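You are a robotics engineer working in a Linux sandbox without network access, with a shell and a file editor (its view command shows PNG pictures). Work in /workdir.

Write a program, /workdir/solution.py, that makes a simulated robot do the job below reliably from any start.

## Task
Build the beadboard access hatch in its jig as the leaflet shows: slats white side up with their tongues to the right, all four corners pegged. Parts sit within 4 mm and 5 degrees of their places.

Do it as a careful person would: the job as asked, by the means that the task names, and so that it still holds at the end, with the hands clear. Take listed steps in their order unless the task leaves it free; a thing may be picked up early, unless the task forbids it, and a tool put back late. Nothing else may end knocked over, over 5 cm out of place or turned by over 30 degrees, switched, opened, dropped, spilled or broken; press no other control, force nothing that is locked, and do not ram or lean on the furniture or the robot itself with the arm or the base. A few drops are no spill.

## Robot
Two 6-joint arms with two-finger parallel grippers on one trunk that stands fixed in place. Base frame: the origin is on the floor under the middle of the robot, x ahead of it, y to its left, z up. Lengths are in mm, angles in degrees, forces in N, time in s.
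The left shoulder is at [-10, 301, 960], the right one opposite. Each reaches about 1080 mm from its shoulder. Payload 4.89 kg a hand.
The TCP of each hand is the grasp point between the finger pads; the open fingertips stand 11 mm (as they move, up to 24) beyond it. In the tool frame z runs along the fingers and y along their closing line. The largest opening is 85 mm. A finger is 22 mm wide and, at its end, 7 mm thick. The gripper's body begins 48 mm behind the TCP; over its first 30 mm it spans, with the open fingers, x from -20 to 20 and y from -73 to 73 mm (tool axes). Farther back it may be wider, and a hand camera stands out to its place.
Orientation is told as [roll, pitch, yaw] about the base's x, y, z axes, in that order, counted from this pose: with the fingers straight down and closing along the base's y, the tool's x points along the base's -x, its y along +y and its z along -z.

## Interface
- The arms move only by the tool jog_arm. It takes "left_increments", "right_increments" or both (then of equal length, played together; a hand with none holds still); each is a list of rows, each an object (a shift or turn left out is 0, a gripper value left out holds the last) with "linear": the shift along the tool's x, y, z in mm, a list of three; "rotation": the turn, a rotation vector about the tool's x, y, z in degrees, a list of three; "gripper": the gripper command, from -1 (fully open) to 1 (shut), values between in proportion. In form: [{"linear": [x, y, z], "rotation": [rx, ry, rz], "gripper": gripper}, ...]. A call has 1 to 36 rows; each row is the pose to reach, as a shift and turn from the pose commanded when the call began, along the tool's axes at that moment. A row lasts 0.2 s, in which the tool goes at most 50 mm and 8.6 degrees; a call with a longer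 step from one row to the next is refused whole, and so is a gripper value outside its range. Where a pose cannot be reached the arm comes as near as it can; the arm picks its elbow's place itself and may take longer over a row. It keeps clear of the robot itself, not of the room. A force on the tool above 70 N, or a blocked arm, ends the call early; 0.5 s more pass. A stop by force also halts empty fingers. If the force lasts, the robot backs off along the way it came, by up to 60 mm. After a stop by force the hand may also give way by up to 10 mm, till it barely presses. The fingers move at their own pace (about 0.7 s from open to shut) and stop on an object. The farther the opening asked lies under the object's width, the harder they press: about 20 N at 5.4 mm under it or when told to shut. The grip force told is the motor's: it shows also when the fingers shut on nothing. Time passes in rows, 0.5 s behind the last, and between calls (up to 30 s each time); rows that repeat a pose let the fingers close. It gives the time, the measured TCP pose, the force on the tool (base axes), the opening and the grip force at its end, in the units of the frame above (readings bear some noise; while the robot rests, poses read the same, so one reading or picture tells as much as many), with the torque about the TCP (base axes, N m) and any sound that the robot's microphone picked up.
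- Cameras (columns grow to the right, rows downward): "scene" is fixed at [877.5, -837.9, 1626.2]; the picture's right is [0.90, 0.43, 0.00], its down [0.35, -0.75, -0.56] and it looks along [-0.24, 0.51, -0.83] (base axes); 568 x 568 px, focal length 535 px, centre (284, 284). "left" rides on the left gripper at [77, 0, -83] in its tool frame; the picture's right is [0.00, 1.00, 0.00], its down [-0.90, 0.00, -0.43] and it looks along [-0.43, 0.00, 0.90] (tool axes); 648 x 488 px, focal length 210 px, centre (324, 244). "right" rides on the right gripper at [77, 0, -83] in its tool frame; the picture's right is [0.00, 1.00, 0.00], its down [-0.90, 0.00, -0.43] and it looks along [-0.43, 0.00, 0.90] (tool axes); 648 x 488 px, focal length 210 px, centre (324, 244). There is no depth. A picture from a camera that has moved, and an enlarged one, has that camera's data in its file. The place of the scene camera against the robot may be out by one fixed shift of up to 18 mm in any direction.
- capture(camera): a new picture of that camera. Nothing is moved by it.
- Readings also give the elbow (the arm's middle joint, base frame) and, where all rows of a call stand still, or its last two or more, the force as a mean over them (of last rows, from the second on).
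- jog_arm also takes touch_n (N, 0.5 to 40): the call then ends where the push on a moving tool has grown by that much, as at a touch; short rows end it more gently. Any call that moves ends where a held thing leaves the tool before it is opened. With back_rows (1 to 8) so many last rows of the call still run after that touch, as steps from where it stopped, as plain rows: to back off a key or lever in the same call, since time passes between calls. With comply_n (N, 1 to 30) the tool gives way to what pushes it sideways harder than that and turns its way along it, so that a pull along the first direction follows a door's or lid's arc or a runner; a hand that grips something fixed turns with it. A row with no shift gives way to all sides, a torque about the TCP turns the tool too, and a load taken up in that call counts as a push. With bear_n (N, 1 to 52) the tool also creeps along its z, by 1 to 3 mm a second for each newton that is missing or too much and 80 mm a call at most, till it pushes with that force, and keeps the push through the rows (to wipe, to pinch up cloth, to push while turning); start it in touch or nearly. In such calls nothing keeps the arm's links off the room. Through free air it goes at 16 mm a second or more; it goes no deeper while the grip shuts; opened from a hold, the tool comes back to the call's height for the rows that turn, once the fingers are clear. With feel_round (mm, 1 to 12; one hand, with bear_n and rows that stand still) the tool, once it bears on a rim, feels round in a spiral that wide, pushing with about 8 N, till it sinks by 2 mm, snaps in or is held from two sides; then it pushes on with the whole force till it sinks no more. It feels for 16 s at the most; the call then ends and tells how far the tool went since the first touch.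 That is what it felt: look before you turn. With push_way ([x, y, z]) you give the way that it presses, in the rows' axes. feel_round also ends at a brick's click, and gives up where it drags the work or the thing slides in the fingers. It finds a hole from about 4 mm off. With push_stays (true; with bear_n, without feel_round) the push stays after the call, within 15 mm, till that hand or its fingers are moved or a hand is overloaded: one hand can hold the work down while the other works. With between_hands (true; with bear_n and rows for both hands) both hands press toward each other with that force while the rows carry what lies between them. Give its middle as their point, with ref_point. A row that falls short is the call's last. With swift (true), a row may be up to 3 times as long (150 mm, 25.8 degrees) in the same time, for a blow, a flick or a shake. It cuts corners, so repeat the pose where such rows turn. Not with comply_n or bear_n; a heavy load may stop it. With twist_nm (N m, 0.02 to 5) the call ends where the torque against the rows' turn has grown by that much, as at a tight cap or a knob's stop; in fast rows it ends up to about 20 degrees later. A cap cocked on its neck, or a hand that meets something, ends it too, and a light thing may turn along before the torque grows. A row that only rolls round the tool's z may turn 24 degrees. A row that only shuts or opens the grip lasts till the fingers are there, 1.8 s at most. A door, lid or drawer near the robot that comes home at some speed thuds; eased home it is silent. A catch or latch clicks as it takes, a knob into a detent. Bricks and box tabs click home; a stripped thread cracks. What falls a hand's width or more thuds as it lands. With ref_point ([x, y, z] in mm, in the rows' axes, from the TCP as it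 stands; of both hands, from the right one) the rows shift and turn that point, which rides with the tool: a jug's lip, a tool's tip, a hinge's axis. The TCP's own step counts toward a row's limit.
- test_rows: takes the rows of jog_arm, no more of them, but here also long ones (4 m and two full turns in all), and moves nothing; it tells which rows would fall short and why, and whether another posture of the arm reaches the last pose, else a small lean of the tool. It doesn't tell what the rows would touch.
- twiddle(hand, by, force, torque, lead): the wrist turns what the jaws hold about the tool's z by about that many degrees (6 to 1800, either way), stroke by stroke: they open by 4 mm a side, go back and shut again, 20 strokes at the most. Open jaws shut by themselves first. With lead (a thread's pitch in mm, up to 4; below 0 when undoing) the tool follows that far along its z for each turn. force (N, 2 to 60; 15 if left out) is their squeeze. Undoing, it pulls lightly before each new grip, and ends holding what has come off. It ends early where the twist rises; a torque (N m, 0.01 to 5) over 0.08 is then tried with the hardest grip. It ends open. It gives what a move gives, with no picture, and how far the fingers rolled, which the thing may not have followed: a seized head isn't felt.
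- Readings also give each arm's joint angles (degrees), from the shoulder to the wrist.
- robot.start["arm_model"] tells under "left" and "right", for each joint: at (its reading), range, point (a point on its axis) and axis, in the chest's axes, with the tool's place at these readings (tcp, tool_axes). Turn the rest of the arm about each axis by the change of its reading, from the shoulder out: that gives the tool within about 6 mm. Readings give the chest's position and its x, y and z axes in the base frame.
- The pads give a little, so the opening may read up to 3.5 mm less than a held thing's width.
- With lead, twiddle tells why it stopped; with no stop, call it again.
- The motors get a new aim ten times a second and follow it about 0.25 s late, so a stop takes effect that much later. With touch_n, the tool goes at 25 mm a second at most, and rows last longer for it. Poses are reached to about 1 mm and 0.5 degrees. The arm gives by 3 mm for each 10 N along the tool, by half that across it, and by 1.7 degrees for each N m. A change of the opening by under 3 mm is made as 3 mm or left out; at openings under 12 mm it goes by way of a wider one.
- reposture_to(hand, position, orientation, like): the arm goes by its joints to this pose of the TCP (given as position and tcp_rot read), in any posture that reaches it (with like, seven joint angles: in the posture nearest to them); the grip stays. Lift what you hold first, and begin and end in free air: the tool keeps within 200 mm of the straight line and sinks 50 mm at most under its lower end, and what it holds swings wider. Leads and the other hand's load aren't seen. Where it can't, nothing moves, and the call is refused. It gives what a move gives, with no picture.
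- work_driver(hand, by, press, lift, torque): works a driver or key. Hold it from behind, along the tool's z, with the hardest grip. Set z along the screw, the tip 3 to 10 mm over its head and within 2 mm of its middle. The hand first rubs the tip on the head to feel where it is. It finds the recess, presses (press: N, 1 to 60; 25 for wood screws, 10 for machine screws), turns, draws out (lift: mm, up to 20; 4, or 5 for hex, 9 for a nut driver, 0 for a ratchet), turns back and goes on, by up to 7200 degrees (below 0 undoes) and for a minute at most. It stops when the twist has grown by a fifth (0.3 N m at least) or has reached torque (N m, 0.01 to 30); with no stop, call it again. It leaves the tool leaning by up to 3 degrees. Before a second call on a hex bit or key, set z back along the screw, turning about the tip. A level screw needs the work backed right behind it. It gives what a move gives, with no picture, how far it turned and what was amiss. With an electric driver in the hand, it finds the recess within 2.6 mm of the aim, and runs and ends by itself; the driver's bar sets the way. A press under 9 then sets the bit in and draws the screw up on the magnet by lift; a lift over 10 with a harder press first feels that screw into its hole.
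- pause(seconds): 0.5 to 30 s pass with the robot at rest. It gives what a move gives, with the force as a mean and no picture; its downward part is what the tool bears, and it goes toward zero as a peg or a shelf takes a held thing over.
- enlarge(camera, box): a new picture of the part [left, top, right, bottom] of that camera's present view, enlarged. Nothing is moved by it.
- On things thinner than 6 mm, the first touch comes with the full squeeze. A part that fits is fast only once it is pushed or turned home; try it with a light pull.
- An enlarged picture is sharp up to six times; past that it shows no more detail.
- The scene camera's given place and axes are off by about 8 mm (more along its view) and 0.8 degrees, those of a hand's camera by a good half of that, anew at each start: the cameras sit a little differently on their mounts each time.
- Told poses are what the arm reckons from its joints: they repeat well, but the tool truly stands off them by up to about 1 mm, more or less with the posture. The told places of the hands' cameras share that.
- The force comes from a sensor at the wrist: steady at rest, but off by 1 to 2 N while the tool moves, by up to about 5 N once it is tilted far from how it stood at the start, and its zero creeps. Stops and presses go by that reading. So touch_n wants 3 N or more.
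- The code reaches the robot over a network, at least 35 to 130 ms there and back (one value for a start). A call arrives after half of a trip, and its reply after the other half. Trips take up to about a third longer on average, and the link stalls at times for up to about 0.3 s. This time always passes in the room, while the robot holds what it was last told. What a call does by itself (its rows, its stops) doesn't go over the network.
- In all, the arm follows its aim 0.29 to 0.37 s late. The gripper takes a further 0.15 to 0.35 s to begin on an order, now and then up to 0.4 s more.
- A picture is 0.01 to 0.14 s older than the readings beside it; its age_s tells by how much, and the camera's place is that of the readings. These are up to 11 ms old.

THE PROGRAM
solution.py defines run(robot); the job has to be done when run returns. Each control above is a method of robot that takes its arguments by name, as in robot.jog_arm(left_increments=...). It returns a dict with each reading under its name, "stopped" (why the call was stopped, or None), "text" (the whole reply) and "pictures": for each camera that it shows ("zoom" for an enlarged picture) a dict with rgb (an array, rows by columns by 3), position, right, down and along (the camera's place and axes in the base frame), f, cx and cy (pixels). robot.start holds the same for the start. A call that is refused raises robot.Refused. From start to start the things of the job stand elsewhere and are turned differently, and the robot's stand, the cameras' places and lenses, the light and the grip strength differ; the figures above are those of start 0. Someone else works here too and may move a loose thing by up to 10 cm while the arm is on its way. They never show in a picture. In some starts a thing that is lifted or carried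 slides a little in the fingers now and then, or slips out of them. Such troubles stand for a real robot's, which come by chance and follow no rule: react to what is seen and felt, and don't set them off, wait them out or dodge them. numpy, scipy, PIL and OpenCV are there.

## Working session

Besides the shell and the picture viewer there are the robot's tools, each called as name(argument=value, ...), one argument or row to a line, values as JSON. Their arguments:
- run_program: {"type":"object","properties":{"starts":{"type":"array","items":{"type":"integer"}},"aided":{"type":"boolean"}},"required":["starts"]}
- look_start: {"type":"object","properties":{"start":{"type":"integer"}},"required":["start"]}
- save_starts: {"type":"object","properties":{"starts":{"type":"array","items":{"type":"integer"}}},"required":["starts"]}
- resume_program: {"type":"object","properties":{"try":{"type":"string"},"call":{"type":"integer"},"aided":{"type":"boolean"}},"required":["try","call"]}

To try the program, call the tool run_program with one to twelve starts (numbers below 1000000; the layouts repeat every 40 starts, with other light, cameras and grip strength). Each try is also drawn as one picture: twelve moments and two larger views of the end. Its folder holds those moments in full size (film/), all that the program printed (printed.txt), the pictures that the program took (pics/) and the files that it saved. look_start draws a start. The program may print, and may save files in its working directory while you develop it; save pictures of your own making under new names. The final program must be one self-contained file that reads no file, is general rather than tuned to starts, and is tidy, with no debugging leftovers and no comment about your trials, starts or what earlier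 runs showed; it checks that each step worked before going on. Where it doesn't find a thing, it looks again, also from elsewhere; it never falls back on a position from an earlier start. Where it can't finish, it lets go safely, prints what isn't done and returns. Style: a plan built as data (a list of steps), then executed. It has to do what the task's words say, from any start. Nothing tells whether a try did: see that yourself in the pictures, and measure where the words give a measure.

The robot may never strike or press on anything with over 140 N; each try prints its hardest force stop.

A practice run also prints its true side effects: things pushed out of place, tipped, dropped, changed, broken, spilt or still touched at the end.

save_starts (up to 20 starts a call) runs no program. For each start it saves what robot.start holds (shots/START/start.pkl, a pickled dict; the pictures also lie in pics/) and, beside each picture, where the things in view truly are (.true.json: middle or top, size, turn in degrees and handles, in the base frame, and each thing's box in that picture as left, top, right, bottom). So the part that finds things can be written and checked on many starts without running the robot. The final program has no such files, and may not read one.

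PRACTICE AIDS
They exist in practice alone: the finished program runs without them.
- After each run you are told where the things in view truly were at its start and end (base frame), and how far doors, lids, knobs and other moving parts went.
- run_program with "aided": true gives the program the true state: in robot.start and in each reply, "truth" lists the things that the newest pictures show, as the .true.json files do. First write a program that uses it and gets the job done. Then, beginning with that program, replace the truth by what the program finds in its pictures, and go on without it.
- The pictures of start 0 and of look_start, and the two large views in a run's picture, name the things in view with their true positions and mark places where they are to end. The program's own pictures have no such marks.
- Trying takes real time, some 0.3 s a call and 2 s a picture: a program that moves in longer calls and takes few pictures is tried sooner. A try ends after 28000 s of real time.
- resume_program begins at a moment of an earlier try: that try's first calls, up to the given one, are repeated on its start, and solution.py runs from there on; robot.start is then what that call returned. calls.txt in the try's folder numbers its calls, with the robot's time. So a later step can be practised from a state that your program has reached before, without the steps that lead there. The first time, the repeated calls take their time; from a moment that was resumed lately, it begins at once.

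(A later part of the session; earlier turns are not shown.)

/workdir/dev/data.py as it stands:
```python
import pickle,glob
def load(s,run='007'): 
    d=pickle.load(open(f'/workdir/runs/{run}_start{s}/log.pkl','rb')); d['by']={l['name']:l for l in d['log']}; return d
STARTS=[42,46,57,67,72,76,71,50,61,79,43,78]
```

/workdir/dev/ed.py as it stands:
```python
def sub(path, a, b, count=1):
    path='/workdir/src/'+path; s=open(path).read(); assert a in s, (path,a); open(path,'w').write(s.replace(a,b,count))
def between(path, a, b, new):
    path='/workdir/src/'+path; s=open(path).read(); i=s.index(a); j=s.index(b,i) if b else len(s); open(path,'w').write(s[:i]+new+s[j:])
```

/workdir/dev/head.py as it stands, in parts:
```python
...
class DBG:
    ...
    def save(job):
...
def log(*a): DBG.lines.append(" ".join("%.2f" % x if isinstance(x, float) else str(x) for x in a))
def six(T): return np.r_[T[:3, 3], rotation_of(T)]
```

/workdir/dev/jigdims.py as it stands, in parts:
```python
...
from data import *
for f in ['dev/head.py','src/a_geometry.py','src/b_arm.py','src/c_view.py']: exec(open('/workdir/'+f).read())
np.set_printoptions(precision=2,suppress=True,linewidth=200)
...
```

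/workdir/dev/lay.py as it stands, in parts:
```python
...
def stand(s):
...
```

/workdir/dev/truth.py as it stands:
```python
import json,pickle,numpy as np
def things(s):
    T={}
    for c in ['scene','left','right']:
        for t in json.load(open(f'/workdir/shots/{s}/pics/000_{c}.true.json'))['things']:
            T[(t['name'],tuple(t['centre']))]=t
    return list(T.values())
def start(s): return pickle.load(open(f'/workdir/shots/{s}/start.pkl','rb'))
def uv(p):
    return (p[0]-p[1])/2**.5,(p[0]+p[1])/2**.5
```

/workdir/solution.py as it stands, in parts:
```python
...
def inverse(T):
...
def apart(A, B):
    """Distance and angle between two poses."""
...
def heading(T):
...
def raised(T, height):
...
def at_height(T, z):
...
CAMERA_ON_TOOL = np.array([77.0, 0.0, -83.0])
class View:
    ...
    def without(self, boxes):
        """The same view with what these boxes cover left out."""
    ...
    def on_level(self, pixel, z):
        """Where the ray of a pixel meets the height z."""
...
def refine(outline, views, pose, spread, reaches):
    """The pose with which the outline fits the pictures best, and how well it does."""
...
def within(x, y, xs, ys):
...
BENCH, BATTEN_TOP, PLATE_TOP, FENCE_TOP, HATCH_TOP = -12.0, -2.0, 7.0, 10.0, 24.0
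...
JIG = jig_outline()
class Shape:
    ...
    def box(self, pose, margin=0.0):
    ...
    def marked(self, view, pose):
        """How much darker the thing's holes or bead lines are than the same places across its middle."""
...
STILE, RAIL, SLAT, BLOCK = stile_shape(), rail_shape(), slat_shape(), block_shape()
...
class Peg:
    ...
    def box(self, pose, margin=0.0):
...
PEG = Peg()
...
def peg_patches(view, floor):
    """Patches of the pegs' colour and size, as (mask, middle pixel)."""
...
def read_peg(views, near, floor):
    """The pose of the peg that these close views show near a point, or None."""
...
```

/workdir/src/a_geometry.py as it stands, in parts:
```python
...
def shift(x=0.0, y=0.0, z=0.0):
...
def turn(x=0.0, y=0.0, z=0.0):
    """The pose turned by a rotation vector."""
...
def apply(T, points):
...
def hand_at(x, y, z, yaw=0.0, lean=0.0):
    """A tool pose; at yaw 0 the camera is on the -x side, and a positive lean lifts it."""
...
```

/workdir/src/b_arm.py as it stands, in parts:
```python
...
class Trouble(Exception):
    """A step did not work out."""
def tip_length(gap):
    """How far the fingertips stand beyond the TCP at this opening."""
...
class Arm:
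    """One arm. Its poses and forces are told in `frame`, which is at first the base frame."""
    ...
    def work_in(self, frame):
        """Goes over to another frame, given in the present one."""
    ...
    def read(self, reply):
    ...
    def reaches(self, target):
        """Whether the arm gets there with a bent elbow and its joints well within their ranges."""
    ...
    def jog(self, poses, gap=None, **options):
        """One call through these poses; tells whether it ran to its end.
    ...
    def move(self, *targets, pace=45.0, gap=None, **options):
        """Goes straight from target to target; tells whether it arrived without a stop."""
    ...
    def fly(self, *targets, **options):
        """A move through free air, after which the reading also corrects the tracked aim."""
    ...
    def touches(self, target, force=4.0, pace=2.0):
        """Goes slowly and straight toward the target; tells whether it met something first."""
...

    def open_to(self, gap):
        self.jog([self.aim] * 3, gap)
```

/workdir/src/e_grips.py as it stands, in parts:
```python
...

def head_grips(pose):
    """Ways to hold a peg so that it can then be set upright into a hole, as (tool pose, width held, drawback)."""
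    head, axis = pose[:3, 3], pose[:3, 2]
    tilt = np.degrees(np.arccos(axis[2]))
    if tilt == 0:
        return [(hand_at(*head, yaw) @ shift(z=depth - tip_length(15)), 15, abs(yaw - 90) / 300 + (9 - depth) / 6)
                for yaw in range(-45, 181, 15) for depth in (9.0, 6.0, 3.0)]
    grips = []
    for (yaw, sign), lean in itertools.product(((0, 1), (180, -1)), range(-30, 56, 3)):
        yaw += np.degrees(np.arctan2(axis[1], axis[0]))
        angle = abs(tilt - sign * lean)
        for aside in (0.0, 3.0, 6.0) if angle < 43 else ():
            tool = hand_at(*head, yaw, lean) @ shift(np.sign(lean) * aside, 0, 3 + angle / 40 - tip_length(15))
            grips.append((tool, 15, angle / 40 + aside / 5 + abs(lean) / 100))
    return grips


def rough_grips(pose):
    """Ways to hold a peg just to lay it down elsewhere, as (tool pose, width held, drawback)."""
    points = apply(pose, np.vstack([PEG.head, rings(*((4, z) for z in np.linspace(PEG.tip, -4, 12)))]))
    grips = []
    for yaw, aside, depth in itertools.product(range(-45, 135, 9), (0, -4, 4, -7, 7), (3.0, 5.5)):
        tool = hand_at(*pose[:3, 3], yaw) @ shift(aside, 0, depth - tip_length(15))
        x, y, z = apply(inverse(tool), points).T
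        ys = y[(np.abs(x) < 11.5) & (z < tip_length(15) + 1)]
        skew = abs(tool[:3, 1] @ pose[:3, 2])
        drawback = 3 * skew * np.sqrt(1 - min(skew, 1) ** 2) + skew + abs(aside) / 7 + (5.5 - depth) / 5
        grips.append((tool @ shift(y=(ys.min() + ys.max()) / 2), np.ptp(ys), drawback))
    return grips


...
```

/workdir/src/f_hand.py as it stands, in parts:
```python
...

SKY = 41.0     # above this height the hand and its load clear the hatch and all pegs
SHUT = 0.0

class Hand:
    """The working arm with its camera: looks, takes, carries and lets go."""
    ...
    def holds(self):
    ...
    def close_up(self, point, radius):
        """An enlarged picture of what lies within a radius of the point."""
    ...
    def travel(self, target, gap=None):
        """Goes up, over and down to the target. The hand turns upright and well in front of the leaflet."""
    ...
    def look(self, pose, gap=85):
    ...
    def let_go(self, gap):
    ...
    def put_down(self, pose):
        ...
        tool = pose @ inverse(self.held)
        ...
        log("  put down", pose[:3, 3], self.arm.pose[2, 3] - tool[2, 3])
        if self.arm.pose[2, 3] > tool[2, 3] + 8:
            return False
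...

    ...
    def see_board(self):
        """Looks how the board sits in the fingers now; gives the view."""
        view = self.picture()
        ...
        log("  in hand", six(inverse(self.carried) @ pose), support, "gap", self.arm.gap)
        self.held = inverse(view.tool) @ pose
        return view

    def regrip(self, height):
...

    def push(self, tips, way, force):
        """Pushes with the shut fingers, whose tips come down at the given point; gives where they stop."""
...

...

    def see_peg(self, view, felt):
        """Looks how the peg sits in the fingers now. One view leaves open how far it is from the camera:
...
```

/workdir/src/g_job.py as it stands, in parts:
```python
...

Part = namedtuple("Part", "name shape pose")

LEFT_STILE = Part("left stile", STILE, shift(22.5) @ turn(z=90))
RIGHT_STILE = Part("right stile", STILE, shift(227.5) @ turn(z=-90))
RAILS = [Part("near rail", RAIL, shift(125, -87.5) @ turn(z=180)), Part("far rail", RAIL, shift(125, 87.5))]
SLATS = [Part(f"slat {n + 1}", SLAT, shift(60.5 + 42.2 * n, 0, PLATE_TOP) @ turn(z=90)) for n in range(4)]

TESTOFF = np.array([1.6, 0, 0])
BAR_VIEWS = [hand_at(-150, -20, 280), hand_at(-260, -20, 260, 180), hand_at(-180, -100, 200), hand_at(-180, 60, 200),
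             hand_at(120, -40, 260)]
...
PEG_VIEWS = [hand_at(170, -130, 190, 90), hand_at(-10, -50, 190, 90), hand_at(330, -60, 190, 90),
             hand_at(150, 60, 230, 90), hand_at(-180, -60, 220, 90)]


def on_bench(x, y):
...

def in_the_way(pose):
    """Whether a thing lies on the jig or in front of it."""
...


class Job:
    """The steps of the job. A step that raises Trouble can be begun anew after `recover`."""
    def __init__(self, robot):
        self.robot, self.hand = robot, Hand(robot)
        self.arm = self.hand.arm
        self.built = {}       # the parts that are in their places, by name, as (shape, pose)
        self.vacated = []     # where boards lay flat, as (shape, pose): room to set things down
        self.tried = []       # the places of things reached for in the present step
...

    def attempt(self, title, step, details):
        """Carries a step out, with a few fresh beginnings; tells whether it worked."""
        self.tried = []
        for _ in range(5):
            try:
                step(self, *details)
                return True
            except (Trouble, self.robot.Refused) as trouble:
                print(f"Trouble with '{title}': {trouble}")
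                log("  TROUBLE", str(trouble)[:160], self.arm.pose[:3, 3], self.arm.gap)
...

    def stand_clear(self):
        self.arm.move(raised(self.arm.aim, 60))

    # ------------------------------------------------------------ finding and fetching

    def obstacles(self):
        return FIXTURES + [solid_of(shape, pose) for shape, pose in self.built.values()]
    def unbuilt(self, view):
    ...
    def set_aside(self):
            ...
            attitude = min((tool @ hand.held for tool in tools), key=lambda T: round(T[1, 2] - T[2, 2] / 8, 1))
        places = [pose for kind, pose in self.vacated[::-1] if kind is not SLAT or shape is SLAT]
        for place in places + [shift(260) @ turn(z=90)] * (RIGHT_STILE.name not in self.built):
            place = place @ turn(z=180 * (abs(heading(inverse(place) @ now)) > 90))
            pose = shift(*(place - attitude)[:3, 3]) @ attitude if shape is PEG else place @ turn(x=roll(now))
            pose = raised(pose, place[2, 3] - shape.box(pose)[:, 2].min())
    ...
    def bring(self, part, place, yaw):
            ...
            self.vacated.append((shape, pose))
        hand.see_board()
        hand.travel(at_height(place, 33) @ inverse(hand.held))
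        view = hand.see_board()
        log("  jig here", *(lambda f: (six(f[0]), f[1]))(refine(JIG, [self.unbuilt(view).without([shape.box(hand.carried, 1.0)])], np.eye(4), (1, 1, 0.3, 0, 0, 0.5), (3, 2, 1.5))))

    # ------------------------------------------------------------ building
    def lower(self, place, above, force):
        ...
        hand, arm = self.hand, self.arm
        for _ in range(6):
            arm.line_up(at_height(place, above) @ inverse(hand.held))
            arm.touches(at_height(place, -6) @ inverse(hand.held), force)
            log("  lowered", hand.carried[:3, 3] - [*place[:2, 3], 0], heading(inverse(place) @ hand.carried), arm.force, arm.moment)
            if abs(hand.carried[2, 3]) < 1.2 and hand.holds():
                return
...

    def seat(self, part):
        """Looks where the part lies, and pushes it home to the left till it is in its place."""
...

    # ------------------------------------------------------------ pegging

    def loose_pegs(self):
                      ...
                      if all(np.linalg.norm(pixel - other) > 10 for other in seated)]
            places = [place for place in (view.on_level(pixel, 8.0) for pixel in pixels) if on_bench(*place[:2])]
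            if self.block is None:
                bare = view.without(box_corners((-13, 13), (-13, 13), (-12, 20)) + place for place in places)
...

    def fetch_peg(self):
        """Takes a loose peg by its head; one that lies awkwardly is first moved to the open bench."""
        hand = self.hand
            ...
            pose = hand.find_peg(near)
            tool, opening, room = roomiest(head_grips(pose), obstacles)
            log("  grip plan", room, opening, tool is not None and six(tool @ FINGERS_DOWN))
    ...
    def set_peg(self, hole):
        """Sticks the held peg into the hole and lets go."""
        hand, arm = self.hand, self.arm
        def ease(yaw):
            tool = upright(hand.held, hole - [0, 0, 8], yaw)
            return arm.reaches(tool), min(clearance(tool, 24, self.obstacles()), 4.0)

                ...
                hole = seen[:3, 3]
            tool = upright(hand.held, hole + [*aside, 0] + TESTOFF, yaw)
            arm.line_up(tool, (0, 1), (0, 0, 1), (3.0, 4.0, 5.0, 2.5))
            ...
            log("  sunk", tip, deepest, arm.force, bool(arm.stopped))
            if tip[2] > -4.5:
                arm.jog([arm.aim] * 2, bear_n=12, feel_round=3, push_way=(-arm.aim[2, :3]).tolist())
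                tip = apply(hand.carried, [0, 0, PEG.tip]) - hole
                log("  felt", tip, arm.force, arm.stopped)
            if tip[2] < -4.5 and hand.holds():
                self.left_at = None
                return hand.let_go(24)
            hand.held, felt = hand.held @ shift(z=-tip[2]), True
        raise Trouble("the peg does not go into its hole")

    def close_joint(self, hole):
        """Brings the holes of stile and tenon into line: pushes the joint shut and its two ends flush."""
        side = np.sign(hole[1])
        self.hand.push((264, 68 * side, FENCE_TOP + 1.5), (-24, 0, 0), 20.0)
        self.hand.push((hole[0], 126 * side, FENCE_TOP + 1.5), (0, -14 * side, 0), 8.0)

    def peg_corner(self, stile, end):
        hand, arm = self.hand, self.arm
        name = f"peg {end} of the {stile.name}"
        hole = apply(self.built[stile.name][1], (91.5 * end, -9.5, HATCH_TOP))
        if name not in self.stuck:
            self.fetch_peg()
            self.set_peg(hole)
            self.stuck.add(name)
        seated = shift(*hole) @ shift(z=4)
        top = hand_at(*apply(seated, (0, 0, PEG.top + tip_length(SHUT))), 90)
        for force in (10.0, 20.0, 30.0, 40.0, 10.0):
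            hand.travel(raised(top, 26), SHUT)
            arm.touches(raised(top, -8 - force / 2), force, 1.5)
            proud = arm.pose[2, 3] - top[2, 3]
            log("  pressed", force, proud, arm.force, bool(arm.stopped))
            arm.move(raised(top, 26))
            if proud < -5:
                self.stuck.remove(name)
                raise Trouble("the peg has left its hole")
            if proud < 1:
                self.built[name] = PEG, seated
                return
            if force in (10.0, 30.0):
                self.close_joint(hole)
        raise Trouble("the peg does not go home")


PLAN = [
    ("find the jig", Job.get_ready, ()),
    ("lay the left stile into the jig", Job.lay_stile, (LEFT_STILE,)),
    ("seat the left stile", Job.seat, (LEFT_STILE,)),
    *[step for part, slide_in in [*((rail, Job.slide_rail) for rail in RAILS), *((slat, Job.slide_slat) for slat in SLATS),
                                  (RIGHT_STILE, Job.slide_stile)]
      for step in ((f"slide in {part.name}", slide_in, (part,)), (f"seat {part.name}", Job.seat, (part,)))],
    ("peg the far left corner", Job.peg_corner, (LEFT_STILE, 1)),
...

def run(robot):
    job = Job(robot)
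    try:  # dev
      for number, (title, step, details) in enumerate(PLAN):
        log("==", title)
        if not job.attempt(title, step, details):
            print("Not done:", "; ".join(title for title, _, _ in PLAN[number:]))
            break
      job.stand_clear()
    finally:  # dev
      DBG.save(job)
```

```bash
cd /workdir && for s in 57 67 76; do echo == $s; awk '/== peg the far right/{f=1} /== peg the near left/{f=0} f' runs/014_start$s/log.txt | cut -c1-130 | head -32; done; cd dev; python3 -c "
from env import *
for s in (57,67,76):
    d=pickle.load(open(f'/workdir/runs/014_start{s}/dbg.pkl','rb')); F=d['frame']; print(s,six(F), 'far right corner', apply(F,(218,91.5,24)), np.linalg.norm(apply(F,(218,91.5,24))[:2]-[-10,-301]))
for s in (42,46,55):
    d=pickle.load(open(f'/workdir/runs/014_start{s}/dbg.pkl','rb')); F=d['frame']; print(s,six(F), 'far right corner', apply(F,(218,91.5,24)), np.linalg.norm(apply(F,(218,91.5,24))[:2]-[-10,-301]))
"
```

```text
== 57
== peg the far right corner
   [pic 57]
  pegs [[67.0, -172.0, 8.0], [87.0, -145.0, 8.0], [304.0, -94.0, 8.0]]
   [pic 58]
   [pic 59]
  peg read [  87.29 -145.01   -5.01] axis [ 0.82 -0.56  0.1 ] overlap 0.91
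  grip plan -5.14 19 [  95.77 -150.79   13.74   13.45   43.62  -32.48]
  rough plan 3.29 45.35 [  80.31 -145.01   13.99    0.      0.     90.  ]
  grip 24.40 24.00 [-0.42 -5.43  0.58] [ 1.84 -0.51  0.39  0.01  0.6  -1.03]
  put down [-204.24  -85.81    7.28] -5.04
   [pic 60]
   [pic 61]
  peg read [-198.39  -78.86   15.04] axis [-0.01 -0.06  1.  ] overlap 0.93
  grip plan 18.68 27 [-198.39  -78.86   30.54    0.      0.     90.  ]
  grip 14.80 23.90 [-0.97 -0.53  0.2 ] [-0.09  0.16 -0.46 -0.3   0.1   0.07]
   [pic 62]
  peg in hand [-0.02 -0.16 -1.08 -0.12  0.04  0.  ] 1.00 14.80 [1.   0.73 0.59 1.   0.57 0.62]
  hole [-0.33 -0.5  -0.  ] 1.00 90
  at [-12.67  -8.73   9.96] [-0.   -0.01  1.  ]
  sunk [-12.74  -8.24  -0.54] 16.99 [-0.28 -0.85  1.1 ] True
  felt [-10.15  -8.35  -4.53] [-0.91 -0.93  7.95] None
  pressed 10.00 21.70 [-0.77 -0.78  2.8 ] True
  push [241.81  68.13  48.  ] [-0.49 -0.64  0.8 ] True
  push [239.38  73.49  59.6 ] [-0.42 -0.57  0.1 ] False
  pressed 20.00 -2.40 [ 1.56 -1.83  5.6 ] False
== 67
== peg the far right corner
   [pic 67]
  pegs [[219.0, -186.0, 8.0], [303.0, -93.0, 8.0], [-164.0, -91.0, 8.0]]
   [pic 68]
   [pic 69]
  peg read [ 218.58 -186.61   14.73] axis [-0.    0.02  1.  ] overlap 0.93
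  grip plan 3.18 27 [ 218.58 -186.61   30.23    0.      0.    150.  ]
  grip 14.70 36.10 [-0.92  0.25  1.27] [ 0.3  -0.52 -0.38  0.1  -0.   -0.03]
   [pic 70]
  peg in hand [ 0.12 -0.11 -0.81 -0.19 -0.24  0.  ] 0.96 14.70 [0.93 0.59 0.52 0.96 0.56 0.59]
  hole [0. 0. 0.] 0.00 90
  at [ -0.46 -14.02  10.74] [-0.   -0.01  1.  ]
  sunk [  0.19 -13.52  -0.06] 16.59 [-0.78  0.78  0.8 ] True
  felt [ -0.64 -10.41  -2.26] [-0.92  0.17  8.14] None
   [pic 71]
  peg in hand [-0.17  0.07 -0.    0.21  2.45 -0.  ] 0.96 14.40 [0.96 0.68 0.64]
  hole [0. 0. 0.] 0.00 90
  at [ 0.87 -4.31  0.2 ] [-0.01 -0.    1.  ]
  sunk [ 0.8  -4.38  0.2 ] 13.95 [0.07 0.35 0.5 ] True
  felt [-2.44 -3.1  -0.99] [-0.7  -0.81  8.3 ] None
   [pic 72]
  peg in hand [-0.43 -0.12 -0.01 -0.07  0.66  0.  ] 1.00 14.40 [1.   0.74 0.62]
  hole [0. 0. 0.] 0.00 90
  at [ 1.54 -2.43  0.19] [-0. -0.  1.]
  sunk [ 1.75 -2.29  0.09] 12.88 [-0.5   0.21  1.  ] True
  felt [-0.91  0.12 -1.  ] [-1.18 -0.5   8.19] None
   [pic 73]
  peg in hand [0.26 0.04 0.   0.06 1.67 0.  ] 0.93 14.40 [0.93 0.74 0.62]
  hole [0.74 0.28 0.  ] 0.64 90
  at [ 0.48 -0.22 -0.38] [0. 0. 1.]
  sunk [ 0.83 -0.02 -0.37] 11.58 [-0.5   0.07  2.4 ] True
  felt [ 5.85 -0.44 -7.88] [-1.71 -0.21  7.76] stopped in row 2 (right hand): it sank and bears again, or is held from two sides; 
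== 76
== peg the far right corner
   [pic 56]
  pegs [[80.0, -207.0, 8.0], [284.0, -177.0, 8.0], [4.0, -162.0, 8.0]]
   [pic 57]
   [pic 58]
  peg read [  82.78 -206.73   14.7 ] axis [-0.01  0.02  1.  ] overlap 0.93
  grip plan 6.99 27 [  82.78 -206.73   30.2     0.      0.     90.  ]
  grip 14.80 43.50 [-0.75  0.88  0.73] [-0.22  0.4  -0.1   0.1  -0.   -0.1 ]
   [pic 59]
  peg in hand [-0.01 -0.09 -0.61 -0.37 -0.52 -0.  ] 0.88 14.80 [0.88 0.68 0.5  0.83 0.55 0.53]
  hole [0. 0. 0.] 0.00 90
  at [ -4.7  -13.44  10.9 ] [-0.01 -0.02  1.  ]
  sunk [ -3.71 -12.51   0.4 ] 16.01 [-0.36  0.92  1.7 ] True
  felt [ -7.73 -13.8   -1.4 ] [-0.26  0.66  7.91] None
   [pic 60]
  peg in hand [0.2  0.18 0.   0.13 1.08 0.  ] 0.96 14.40 [0.96 0.67 0.52]
  hole [0. 0. 0.] 0.00 90
  at [ -5.07 -10.08   7.6 ] [-0.   -0.01  1.  ]
  sunk [ -4.99 -10.15   0.1 ] 14.66 [-0.57  0.99  0.8 ] True
  felt [-7.81 -9.53 -1.7 ] [-0.45  0.37  7.92] None
   [pic 61]
  peg in hand [-0.13  0.22 -0.    0.21  2.5  -0.  ] 0.96 14.40 [0.96 0.57 0.6 ]
  hole [0. 0. 0.] 0.00 90
  at [ 2.26 -1.72  1.11] [-0.01 -0.01  1.  ]
  sunk [ 2.4  -1.78 -0.19] 12.48 [-0.5   0.64  1.6 ] True
  felt [ 3.38 -1.72 -7.99] [-0.69  0.52  7.79] stopped in row 2 (right hand): it sank and bears again, or is held from two sides; 
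  pressed 10.00 14.99 [0.21 0.78 1.1 ] True
  push [262.56  68.24  34.69] [2.76 0.08 0.4 ] True
  push [252.94  72.33  57.69] [-0.    0.85  0.3 ] False
  pressed 20.00 -1.21 [0.07 0.64 0.5 ] False
57 [704.35  31.81 751.6    0.     0.   -45.23] far right corner [922.83 -58.54 775.6 ] 963.8242287293227
67 [703.26  33.38 752.29   0.     0.   -45.03] far right corner [922.07 -56.18 776.29] 963.682032898003
76 [703.53  32.82 752.11   0.     0.   -45.1 ] far right corner [922.22 -57.02 776.11] 963.6192909230725
42 [667.9  -73.74 751.22   0.     0.   -45.03] far right corner [ 886.7  -163.29  775.22] 907.2153346459879
46 [703.52 -38.61 751.63   0.     0.   -45.07] far right corner [ 922.26 -128.33  775.63] 948.1135827790632
55 [703.43 -38.47 751.32   0.     0.   -44.95] far right corner [ 922.35 -127.75  775.32] 948.3077397081124
```

```bash
cd /workdir/dev && cat data.py | head -40; cat lay.py | head -40; ls ../shots | head -50 | tr '\n' ' '; python3 - <<'E'
import json,glob
t=json.load(open(sorted(glob.glob('/workdir/shots/17/pics/*scene*.true.json'))[0]))
print(json.dumps(t)[:2500])
E
```

```text
import pickle,glob
def load(s,run='007'): 
    d=pickle.load(open(f'/workdir/runs/{run}_start{s}/log.pkl','rb')); d['by']={l['name']:l for l in d['log']}; return d
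STARTS=[42,46,57,67,72,76,71,50,61,79,43,78]
import sys; sys.path.insert(0,'/workdir/dev')
from truth import *
def stand(s):
    S=[uv(t['centre']) for t in things(s) if 'slat' in t['name'] and t['centre'][2]==755 and t['yaw']==45]
    du=round((np.median([s[0] for s in S])-975)/50)*50
    dv=min(range(-150,151,50),key=lambda d:sum(min(min(abs(s[1]-265-77.1*k-d) for k in range(4)),6) for s in S))
    return du,dv
def tojig(p,du,dv):
    u,v=uv(p); return u-525.3-du,v-420.3-dv,p[2]-752
if __name__=='__main__':
  for s in range(40):
    du,dv=stand(s); T=things(s)
    sl=sorted([(round(np.hypot(t['centre'][0]-60,t['centre'][1]+420)),*np.round(tojig(t['centre'],du,dv)).astype(int).tolist(),int(t['tilt'])) for t in T if 'slat' in t['name']])
    lf=[t for t in T if t['name']=='leaflet'][0]
    print(s,du,dv,' '.join('%d(%d,%d,t%d)'%(a[0],a[1],a[2],a[4]) for a in sl),'| leaf',np.round(tojig(lf['centre'],du,dv))[:2],lf['yaw']+45)
0 1 10 11 12 13 14 15 16 17 18 19 2 20 21 22 23 24 25 26 27 28 29 3 30 31 32 33 34 35 36 37 38 39 4 5 6 7 8 9 {"time_s": 0.0, "things": [{"name": "grooved stile", "centre": [462.0, 38.0, 752.0], "size": [45.0, 220.0, 24.0], "yaw": 49.0, "tilt": 0, "foot_top_z": [740.0, 764.0], "box": [177, 202, 235, 263]}, {"name": "tenoned rail", "centre": [557.0, 150.0, 752.0], "size": [212.0, 45.0, 24.0], "yaw": -46.0, "tilt": 0, "foot_top_z": [740.0, 764.0], "box": [242, 193, 292, 241]}, {"name": "grooved stile", "centre": [499.0, 117.0, 752.0], "size": [45.0, 220.0, 24.0], "yaw": 44.0, "tilt": 0, "foot_top_z": [740.0, 764.0], "box": [212, 190, 264, 248]}, {"name": "tenoned rail", "centre": [648.0, 226.0, 752.0], "size": [212.0, 45.0, 24.0], "yaw": -32.0, "tilt": 0, "foot_top_z": [740.0, 764.0], "box": [282, 187, 353, 231]}, {"name": "beadboard slat", "centre": [912.0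, -396.0, 755.0], "size": [47.0, 145.0, 10.0], "yaw": 45.0, "tilt": 0, "foot_top_z": [750.0, 760.0], "box": [311, 405, 398, 505]}, {"name": "button peg", "centre": [631.0, -141.0, 762.0], "size": [15.0, 15.0, 34.0], "yaw": -45.0, "tilt": 0, "foot_top_z": [745.0, 779.0], "box": [235, 280, 244, 293]}, {"name": "beadboard slat", "centre": [967.0, -341.0, 755.0], "size": [47.0, 145.0, 10.0], "yaw": 45.0, "tilt": 0, "foot_top_z": [750.0, 760.0], "box": [360, 389, 451, 483]}, {"name": "button peg", "centre": [660.0, -123.0, 746.0], "size": [15.0, 15.0, 34.0], "yaw": 13.0, "tilt": 81, "foot_top_z": [734.0, 758.0], "box": [254, 289, 264, 302]}, {"name": "beadboard slat", "centre": [1021.0, -287.0, 755.0], "size": [47.0, 145.0, 10.0], "yaw": 45.0, "tilt": 0, "foot_top_z": [750.0, 760.0], "box": [407, 374, 500, 463]}, {"name": "button peg", "centre": [747.0, -223.0, 757.0], "size": [15.0, 15.0, 34.0], "yaw": -89.0, "tilt": 0, "foot_top_z": [740.0, 774.0], "box": [278, 326, 288, 345]}, {"name": "beadboard slat", "centre": [1076.0, -233.0, 755.0], "size": [47.0, 145.0, 10.0], "yaw": 45.0, "tilt": 0, "foot_top_z": [750.0, 760.0], "box": [450, 360, 546, 443]}, {"name": "button peg", "centre": [849.0, -249.0, 757.0], "size": [15.0, 15.0, 34.0], "yaw": -93.0, "tilt": 0, "foot_top_z": [740.0, 774.0], "box": [334, 352, 345, 372]}]}
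```

```bash
cd /workdir/dev && cat truth.py; python3 lay.py | cut -c1-140; python3 - <<'E'
from env import *
import pickle
from lay import stand
class R: pass
for s in range(40):
    du,dv=stand(s)
    r=R(); r.start=pickle.load(open(f'/workdir/shots/{s}/start.pkl','rb'))
    arm=Arm(r,'right')
    u,v=525.3+du,420.3+dv
    J=turn(z=-45)@shift(u,v,752) 
    if s==0: print(uv((704,32,0)), six(J))
E
```

```text
import json,pickle,numpy as np
def things(s):
    T={}
    for c in ['scene','left','right']:
        for t in json.load(open(f'/workdir/shots/{s}/pics/000_{c}.true.json'))['things']:
            T[(t['name'],tuple(t['centre']))]=t
    return list(T.values())
def start(s): return pickle.load(open(f'/workdir/shots/{s}/start.pkl','rb'))
def uv(p):
    return (p[0]-p[1])/2**.5,(p[0]+p[1])/2**.5
0 50 -50 831(449,-155,t0) 876(449,-78,t0) 927(450,-1,t0) 980(449,76,t0) | leaf [ 66. 297.] -7.0
1 0 0 821(450,-155,t0) 871(449,-78,t0) 926(450,-1,t0) 1009(448,109,t0) | leaf [ -8. 256.] 4.0
2 0 0 724(352,-190,t5) 871(449,-78,t0) 926(450,-1,t0) 1024(451,127,t19) | leaf [ 33. 244.] 0.0
3 0 50 797(381,-165,t6) 907(450,-78,t0) 963(450,-1,t0) 1023(450,76,t0) | leaf [  5. 288.] -8.0
4 50 -50 831(449,-155,t0) 876(449,-78,t0) 927(450,-1,t0) 980(449,76,t0) | leaf [ -2. 294.] 7.0
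5 0 0 764(383,-164,t6) 871(449,-78,t0) 926(450,-1,t0) 990(451,83,t0) | leaf [-13. 290.] -6.0
6 0 50 853(449,-155,t0) 900(449,-87,t0) 963(449,-1,t0) 1023(450,76,t0) | leaf [ 22. 285.] -3.0
7 50 0 798(391,-181,t7) 909(450,-78,t0) 961(449,-1,t0) 1017(450,76,t0) | leaf [-28. 268.] -8.0
8 0 0 821(450,-155,t0) 871(449,-78,t0) 926(450,-1,t0) 983(449,76,t0) | leaf [ 49. 268.] 0.0
9 0 0 821(450,-155,t0) 871(449,-78,t0) 926(450,-1,t0) 983(449,76,t0) | leaf [ 42. 292.] 7.0
10 -50 100 852(450,-155,t0) 910(450,-78,t0) 970(450,-1,t0) 1033(450,76,t0) | leaf [  8. 247.] -2.0
11 0 0 770(393,-167,t8) 871(449,-78,t0) 926(450,-1,t0) 983(449,76,t0) | leaf [ -1. 292.] 6.0
12 50 0 860(449,-155,t0) 909(450,-78,t0) 961(449,-1,t0) 1017(450,76,t0) | leaf [  2. 292.] 5.0
13 0 50 853(450,-156,t0) 907(450,-78,t0) 963(450,-1,t0) 1004(393,95,t8) | leaf [  9. 264.] 1.0
14 50 0 754(345,-193,t5) 909(450,-78,t0) 961(449,-1,t0) 1017(450,76,t0) | leaf [ 44. 259.] 6.0
15 0 50 853(449,-155,t0) 907(450,-78,t0) 962(449,-2,t0) 1018(392,113,t7) | leaf [ 70. 265.] -6.0
16 50 -50 831(449,-155,t0) 882(449,-70,t0) 927(450,-1,t0) 933(391,66,t7) | leaf [-25. 287.] -2.0Traceback (most recent call last):
  File "/workdir/dev/lay.py", line 14, in <module>
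    lf=[t for t in T if t['name']=='leaflet'][0]
       ~~~~~~~~~~~~~~~~~~~~~~~~~~~~~~~~~~~~~~^^^
IndexError: list index out of range
Traceback (most recent call last):
  File "<stdin>", line 11, in <module>
NameError: name 'uv' is not defined. Did you mean: 'dv'?
```

```bash
cd /workdir/dev && cat > reach.py <<'E'
from env import *
import pickle
from lay import stand
class R: pass
groups={}
for s in range(40): groups.setdefault(stand(s),[]).append(s)
def arm_for(s):
    du,dv=stand(s)
    r=R(); r.start=pickle.load(open(f'/workdir/shots/{s}/start.pkl','rb'))
    arm=Arm(r,'right'); arm.work_in(turn(z=-45)@shift(525.3+du,420.3+dv,752)); return arm
if __name__=='__main__':
  for k,ss in groups.items():
    arm=arm_for(ss[0]); print(k,ss,six(arm.frame)[:2])
    for name,p in (('peg set',(218,91.5,24+17+26-9)),('press',(218,91.5,61)),('xpush',(275,68,41)),('ypush',(218,130,41)),('stile push',(263,0,41)),('stile',(257,0,33+18)),('seat look',(235,35,81)),('rail look',(216,75,81))):
        print('   ',name,[int(arm.reaches(hand_at(*p,90,l)@shift(z=-24.3))) for l in (0,-3,-6,-9,-12,-16)])
E
python3 reach.py
```

```text
(50, -50) [0, 4, 16, 21, 33, 35] [ 668.64 -144.96]
    peg set [1, 1, 1, 1, 1, 1]
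    press [1, 1, 1, 1, 1, 1]
    xpush [1, 1, 1, 1, 1, 1]
    ypush [1, 1, 1, 1, 1, 1]
    stile push [1, 1, 1, 1, 1, 1]
    stile [1, 1, 1, 1, 1, 1]
    seat look [1, 1, 1, 1, 1, 1]
    rail look [1, 1, 1, 1, 1, 1]
(0, 0) [1, 2, 5, 8, 9, 11, 19, 20, 24, 26, 28, 30, 32, 34, 38] [668.64 -74.25]
    peg set [1, 1, 1, 1, 1, 1]
    press [1, 1, 1, 1, 1, 1]
    xpush [1, 1, 1, 1, 1, 1]
    ypush [1, 1, 1, 1, 1, 1]
    stile push [1, 1, 1, 1, 1, 1]
    stile [1, 1, 1, 1, 1, 1]
    seat look [1, 1, 1, 1, 1, 1]
    rail look [1, 1, 1, 1, 1, 1]
(0, 50) [3, 6, 13, 15, 18, 22, 23, 29, 37] [704.   -38.89]
    peg set [1, 1, 1, 1, 1, 1]
    press [0, 1, 1, 1, 1, 1]
    xpush [0, 1, 1, 1, 1, 1]
    ypush [0, 0, 0, 1, 1, 1]
    stile push [1, 1, 1, 1, 1, 1]
    stile [1, 1, 1, 1, 1, 1]
    seat look [1, 1, 1, 1, 1, 1]
    rail look [1, 1, 1, 1, 1, 1]
(50, 0) [7, 12, 14] [ 704.  -109.6]
    peg set [1, 1, 1, 1, 1, 1]
    press [1, 1, 1, 1, 1, 1]
    xpush [1, 1, 1, 1, 1, 1]
    ypush [0, 1, 1, 1, 1, 1]
    stile push [1, 1, 1, 1, 1, 1]
    stile [1, 1, 1, 1, 1, 1]
    seat look [1, 1, 1, 1, 1, 1]
    rail look [1, 1, 1, 1, 1, 1]
(-50, 100) [10, 17, 25, 27, 36, 39] [704.    31.82]
    peg set [0, 0, 1, 1, 1, 1]
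    press [0, 0, 1, 1, 1, 1]
    xpush [0, 0, 1, 1, 1, 1]
    ypush [0, 0, 0, 0, 0, 1]
    stile push [1, 1, 1, 1, 1, 1]
    stile [1, 1, 1, 1, 1, 1]
    seat look [1, 1, 1, 1, 1, 1]
    rail look [0, 1, 1, 1, 1, 1]
(100, -100) [31] [ 668.64 -215.67]
    peg set [1, 1, 1, 1, 1, 1]
    press [1, 1, 1, 1, 1, 1]
    xpush [1, 1, 1, 1, 1, 1]
    ypush [1, 1, 1, 1, 1, 1]
    stile push [1, 1, 1, 1, 1, 1]
    stile [1, 1, 1, 1, 1, 1]
    seat look [1, 1, 1, 1, 1, 1]
    rail look [1, 1, 1, 1, 1, 1]
```

```bash
cd /workdir/dev && python3 - <<'E'
from ed import *
# arm: line_up notices falling short
sub('b_arm.py','''                break

    def open_to''','''                break
        if np.linalg.norm((self.pose - target)[exact, 3]) > 4:
            raise Trouble("the arm does not reach the place")

    def open_to''')
# grips
between('e_grips.py','def head_grips(pose):','def rough_grips','''def head_grips(pose, slant):
    """Ways to hold a peg so that it can then be set upright into a hole, as (tool pose, width held, drawback).

    A `slant` below zero is the lean that the hand needs at that hole.
    """
    head, axis = pose[:3, 3], pose[:3, 2]
    tilt = np.degrees(np.arccos(axis[2]))
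    if tilt == 0:
        return [(hand_at(*head, yaw, slant) @ shift(z=depth - tip_length(15)), 15, abs(yaw - 90) / 300 + (9 - depth) / 6)
                for yaw in range(-45, 181, 15) for depth in (9.0, 6.0, 3.0)]
    grips = []
    for (yaw, sign), lean in itertools.product(((0, 1), (180, -1)), range(-30, 56, 3)):
        yaw += np.degrees(np.arctan2(axis[1], axis[0]))
        angle = lean - sign * tilt
        for aside in (0.0, 3.0, 6.0) if -43 < angle < (slant or 43) else ():
            tool = hand_at(*head, yaw, lean) @ shift(np.sign(lean) * aside, 0, 3 + abs(angle) / 40 - tip_length(15))
            grips.append((tool, 15, abs(angle) / 40 + aside / 5 + abs(lean) / 100))
    return grips


''')
# hand
sub('f_hand.py','''SKY = 41.0     # above this height the hand and its load clear the hatch and all pegs
''','''SKY = 41.0        # above this height the hand and its load clear the hatch and its seated pegs
OVER_PEGS = 62.0  # and above this one, a peg that is not yet pressed home
''')
sub('f_hand.py','''        if self.arm.pose[2, 3] > tool[2, 3] + 8:''','''        if self.arm.pose[2, 3] > tool[2, 3] + (18 if self.load is PEG else 8):''')
between('f_hand.py','    def push(self','    def see_peg','''    def slant_at(self, x, y):
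        """The least lean toward the robot with which the hand works at this place."""
        return next((lean for lean in (0, -9, -18) if self.arm.reaches(
            hand_at(x, y, OVER_PEGS, 90, lean) @ shift(z=-tip_length(SHUT)))), -24)

    def pointing(self, point, radius):
        """The tool's pose in which the shut fingertips rest on a flat spot of this radius."""
        lean = self.slant_at(*point[:2])
        return raised(hand_at(*point, 90, lean), -radius * np.radians(lean)) @ shift(z=-tip_length(SHUT))

    def push(self, tips, way, force):
        """Pushes with the shut fingers, whose tips come down at the given point; gives where they stop."""
        arm = self.arm
        tool = self.pointing(tips, 11.0)
        self.travel(raised(tool, OVER_PEGS - tips[2]), SHUT)
        arm.fly(raised(tool, HATCH_TOP + 5 - tips[2]))
        if arm.touches(tool, 5.0, 4.0):
            raise Trouble("the fingers met something on their way down")
        arm.touches(shift(*way) @ tool, force)
        end = apply(arm.pose, (0, 0, tip_length(SHUT)))
        log("  push", end, arm.force, bool(arm.stopped))
        back = shift(*-4 * np.divide(way, np.linalg.norm(way))) @ arm.aim
        arm.move(back, raised(back, OVER_PEGS - tips[2]))
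        return end

    def find_peg(self, near):
        """The pose of the peg near this point, from two close views."""
        over = hand_at(near[0], near[1], max(near[2], 8.0) + 58, 90 if near[1] < 20 else 0)
        views = []
        for pose in (over @ shift(x=-CAMERA_ON_TOOL[0]), over):
            self.travel(pose, 60)
            views.append(self.close_up(near, 38))
        pose = read_peg(views, near, self.floor_red)
        if pose is None:
            raise Trouble("the peg is not where it was seen")
        return pose

''')
# job
sub('g_job.py','TESTOFF = np.array([1.6, 0, 0])\n','')
sub('g_job.py',' + TESTOFF','')
sub('g_job.py','''             hand_at(150, 60, 230, 90), hand_at(-180, -60, 220, 90)]
''','''             hand_at(150, 60, 230, 90), hand_at(-180, -60, 220, 90)]
HATCH_VIEWS = [hand_at(125, 35, 170, 90), hand_at(110, 0, 200, 60)]
''')
sub('g_job.py','''        for _ in range(5):
            try:
                step(self, *details)
                return True
            except (Trouble, self.robot.Refused) as trouble:''','''        for _ in range(6):
            try:
                step(self, *details)
                return True
            except self.mishaps as trouble:''')
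sub('g_job.py','''            except (Trouble, self.robot.Refused) as trouble:
                print("Trouble with freeing''','''            except self.mishaps as trouble:
                print("Trouble with freeing''')
sub('g_job.py','''        self.robot, self.hand = robot, Hand(robot)
        self.arm = self.hand.arm
''','''        self.robot, self.hand = robot, Hand(robot)
        self.arm = self.hand.arm
        self.mishaps = Trouble, ValueError, robot.Refused
''')
sub('g_job.py','''    def stand_clear(self):
        self.arm.move(raised(self.arm.aim, 60))
''','''    def stand_clear(self):
        if self.hand.holds():
            self.arm.touches(at_height(self.arm.aim, BENCH), 4.0, 4.0)
            self.hand.let_go(self.arm.gap + 9)
        self.arm.move(raised(self.arm.aim, 40))
''')
sub('g_job.py','''        places = [pose for kind, pose in self.vacated[::-1] if kind is not SLAT or shape is SLAT]
''','''        places = [pose for kind, pose in self.vacated[::-1] if kind is not SLAT or shape is SLAT]
        if shape is PEG:
            places.sort(key=lambda place: place[1, 3])
''')
sub('g_job.py','''        view = hand.see_board()
        log("  jig here", *(lambda f: (six(f[0]), f[1]))(refine(JIG, [self.unbuilt(view).without([shape.box(hand.carried, 1.0)])], np.eye(4), (1, 1, 0.3, 0, 0, 0.5), (3, 2, 1.5))))
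''','''        hand.see_board()
''')
sub('f_hand.py','''now; gives the view."""''','''now."""''')
sub('f_hand.py','''        self.held = inverse(view.tool) @ pose
        return view
''','''        self.held = inverse(view.tool) @ pose
''')
between('g_job.py','    def seat(self, part):','    # ------------------------------------------------------------ pegging','''    def see_in_jig(self, part):
        """The pose of the part that was let go in the jig."""
        shape, home, x = part.shape, part.pose, self.released
        end = x + np.ptp(shape.box(home)[:, 0]) / 2
        for tool in (hand_at(end - 15, 0.45 * home[1, 3] + 35, 105, 90), hand_at(end - 40, 0.45 * home[1, 3] + 10, 140, 90)):
            view = self.hand.look(tool)
            view = view if part is RIGHT_STILE else self.unbuilt(view)
            fits = [refine(shape.outline, [view], shift(guess - home[0, 3]) @ home, (3, 3, 0, 0, 0, 1), (5, 3, 2, 1.5))
                    for guess in (x, x - 5, x + 5, home[0, 3])]
            pose, support = max(fits, key=lambda found: found[1] + shape.marked(view, found[0]))
            log("  check", (pose - home)[:3, 3], heading(inverse(home) @ pose), support, shape.marked(view, pose))
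            if support > 0.4 and shape.marked(view, pose) > 0.5 * shape.clear_mark:
                return pose
        self.released, self.left_at = None, home
        raise Trouble(f"the {part.name} is not seen in the jig")

    def build_in(self, put_in, part):
        """Puts a board in, then pushes it home to the left till it is seen to lie in its place."""
        if self.released is None:
            put_in(self, part)
        home = part.pose
        half = np.ptp(part.shape.box(home)[:, 0]) / 2
        for force in (12.0, 20.0, 30.0, None):
            pose = self.see_in_jig(part)
            distance, angle = apart(pose, home)
            if distance < 3 and angle < 2 and (pose[0, 3] < home[0, 3] + 1.3 or force is None):
                self.built[part.name], self.released = (part.shape, pose), None
                return
            if force:
                tips = pose[0, 3] + half + 13, home[1, 3], PLATE_TOP + 1.5
                self.released = self.hand.push(tips, (home[0, 3] - pose[0, 3] - 20, 0, 0), force)[0] - half - 6
        raise Trouble(f"the {part.name} does not go home")

''')
sub('g_job.py','''            places = [place for place in (view.on_level(pixel, 8.0) for pixel in pixels) if on_bench(*place[:2])]
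''','''            levels = [HATCH_TOP + 8 if on_hatch(*view.on_level(pixel, HATCH_TOP)[:2]) else 8.0 for pixel in pixels]
            places = [place for place in map(view.on_level, pixels, levels) if on_bench(*place[:2])]
''')
sub('g_job.py','''def in_the_way(pose):''','''def on_hatch(x, y):
    return within(x, y, (0, 250), (-110, 110))


def in_the_way(pose):''')
sub('g_job.py','''    def fetch_peg(self):
        """Takes a loose peg by its head;''','''    def fetch_peg(self, hole):
        """Takes a loose peg for this hole by its head;''')
sub('g_job.py','head_grips(pose), obstacles','head_grips(pose, hand.slant_at(*hole[:2])), obstacles')
sub('g_job.py','''            return arm.reaches(tool), min(''','''            return arm.reaches(raised(tool, 21)), min(''')
sub('g_job.py','''            if tip[2] > -4.5:
                arm.jog([arm.aim] * 2, bear_n=12, feel_round=3, push_way=(-arm.aim[2, :3]).tolist())
                tip = apply(hand.carried, [0, 0, PEG.tip]) - hole
                log("  felt", tip, arm.force, arm.stopped)
            if tip[2] < -4.5 and hand.holds():
''','''            sunk = tip[2] < -5.5
            if not sunk:
                arm.jog([arm.aim] * 2, bear_n=12, feel_round=3, push_way=(-arm.aim[2, :3]).tolist())
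                tip = apply(hand.carried, [0, 0, PEG.tip]) - hole
                sunk = arm.stopped and tip[2] < -5.5
                log("  felt", tip, arm.force, arm.stopped)
            if sunk and hand.holds():
''')
between('g_job.py','    def close_joint(self','def run(robot)','''    def close_joint(self, hole):
        """Brings the holes of stile and tenon into line: pushes the joint shut and its two ends flush."""
        side = np.sign(hole[1])
        self.hand.push((272, 68 * side, FENCE_TOP + 1.5), (-32, 0, 0), 20.0)
        self.hand.push((hole[0], 130 * side, FENCE_TOP + 1.5), (0, -18 * side, 0), 8.0)

    def press_peg(self, hole):
        """Presses the peg in this hole home; tells whether it was found there."""
        hand, arm = self.hand, self.arm
        top = hand.pointing(hole + [0, 0, 4 + PEG.top], 5.5)
        for force in (10.0, 20.0, 30.0, 40.0, 10.0):
            hand.travel(raised(top, 26), SHUT)
            touched = arm.touches(raised(top, -8 - force / 2), force, 1.5)
            proud = arm.pose[2, 3] - top[2, 3]
            log("  pressed", force, proud, arm.force, bool(arm.stopped))
            arm.move(raised(top, 26))
            if not touched or not -5 < proud < 19:
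                return False
            if proud < 0.7:
                return True
            if force in (10.0, 30.0):
                self.close_joint(hole)
        raise Trouble("the peg does not go home")

    def heads_at(self, holes, tolerance):
        """Where the heads of the pegs in these holes are seen, or None if one is missing."""
        for tool in HATCH_VIEWS:
            view = self.hand.look(tool, SHUT)
            heads = [view.on_level(pixel, HATCH_TOP + 6) for _, pixel in peg_patches(view, self.hand.floor_red)]
            heads = np.array([*heads, (np.inf,) * 3])
            misses = np.linalg.norm((heads - np.array(holes)[:, None])[..., :2], axis=2)
            log("  heads", (heads[misses.argmin(1)] - holes)[:, :2].ravel())
            if misses.min(1).max() < tolerance:
                return heads[misses.argmin(1)]
        return None

    def peg_corner(self, corner):
        hole = apply(self.built[corner.stile.name][1] @ inverse(corner.stile.pose), corner.hole)
        if corner.name not in self.stuck:
            self.fetch_peg(hole)
            hole = self.set_peg(hole)
            self.stuck.add(corner.name)
        if not self.press_peg(hole) or self.heads_at([hole], 7.0) is None:
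            self.stuck.remove(corner.name)
            self.left_at = shift(*hole)
            raise Trouble("the peg is not in its hole")
        self.built[corner.name] = PEG, shift(*hole) @ shift(z=4)

    def inspect(self):
        """The four heads show how the hatch lies; if pegging has shifted it, it is pushed back to the left fence."""
        holes = np.array([corner.hole for corner in CORNERS])
        for _ in range(3):
            heads = self.heads_at(holes, 12.0)
            if heads is None:
                raise Trouble("not all four pegs are seen in their corners")
            if np.linalg.norm((heads - holes)[:, :2], axis=1).max() < 2.8:
                return
            self.hand.push((275, 0, PLATE_TOP + 1.5), (-35, 0, 0), 15.0)
        raise Trouble("the hatch does not lie in its place")


PLAN = [
    ("find the jig", Job.get_ready),
    ("lay the left stile into the jig", Job.build_in, Job.lay_stile, LEFT_STILE),
    *[(f"slide the {rail.name} into the left stile", Job.build_in, Job.slide_rail, rail) for rail in RAILS],
    *[(f"slide the {slat.name} into the grooves", Job.build_in, Job.slide_slat, slat) for slat in SLATS],
    ("slide the right stile onto the tenons", Job.build_in, Job.slide_stile, RIGHT_STILE),
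    *[(f"peg the {corner.name}", Job.peg_corner, corner) for corner in CORNERS],
    ("look the hatch over", Job.inspect),
]


''')
sub('g_job.py','''                return hand.let_go(24)
''','''                hand.let_go(24)
                return hole
''')
sub('g_job.py','''        """Sticks the held peg into the hole and lets go."""''','''        """Sticks the held peg into the hole and lets go; gives where the hole was seen."""''')
sub('g_job.py','''SLATS = [Part(f"slat {n + 1}", SLAT, shift(60.5 + 42.2 * n, 0, PLATE_TOP) @ turn(z=90)) for n in range(4)]
''','''SLATS = [Part(f"{rank} slat", SLAT, shift(60.5 + 42.2 * n, 0, PLATE_TOP) @ turn(z=90))
         for n, rank in enumerate(("first", "second", "third", "fourth"))]
CORNERS = [Corner("far left corner", LEFT_STILE, (32, 91.5, HATCH_TOP)),
           Corner("far right corner", RIGHT_STILE, (218, 91.5, HATCH_TOP)),
           Corner("near left corner", LEFT_STILE, (32, -91.5, HATCH_TOP)),
           Corner("near right corner", RIGHT_STILE, (218, -91.5, HATCH_TOP))]
''')
sub('g_job.py','''Part = namedtuple("Part", "name shape pose")
''','''Part = namedtuple("Part", "name shape pose")
Corner = namedtuple("Corner", "name stile hole")
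''')
between('g_job.py','def run(robot)',None,'''def run(robot):
    job = Job(robot)
    for number, (title, step, *details) in enumerate(PLAN):
        log("==", title)
        if not job.attempt(title, step, details):
            print("Not done:", "; ".join(title for title, *_ in PLAN[number:]))
            break
    job.stand_clear()
    DBG.save(job)
''')
E
cat > build.sh <<'E'
#!/bin/bash
# dev/build.sh [final]
cd /workdir; python3 dev/mk.py $1
E
cat > mk.py <<'E'
import sys,glob,re,ast
final=len(sys.argv)>1
src="\n\n".join(open(f).read() for f in sorted(glob.glob('/workdir/src/[a-z]_*.py')))
if final:
    src="".join(l for l in src.splitlines(True) if not re.match(r'\s*(log\(|DBG\.)',l))
    out=open('/workdir/dev/final_head.py').read()+"\n"+src
else:
    out=open('/workdir/dev/head.py').read()+"\n\n"+src
ast.parse(out); open('/workdir/solution.py','w').write(out); print(len(out.splitlines()),'lines')
E
cat > final_head.py <<'E'
"""Builds the beadboard access hatch in its jig.

The right arm does the work, and its camera finds and checks everything; the left arm only moves out of the way.
PLAN, at the end, lists the steps.
"""
import copy
import itertools
from collections import namedtuple

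import cv2
import numpy as np
from numpy.lib.stride_tricks import sliding_window_view
from scipy.spatial.transform import Rotation
E
./build.sh final; ./build.sh
```

```text
1516 lines
1560 lines
```

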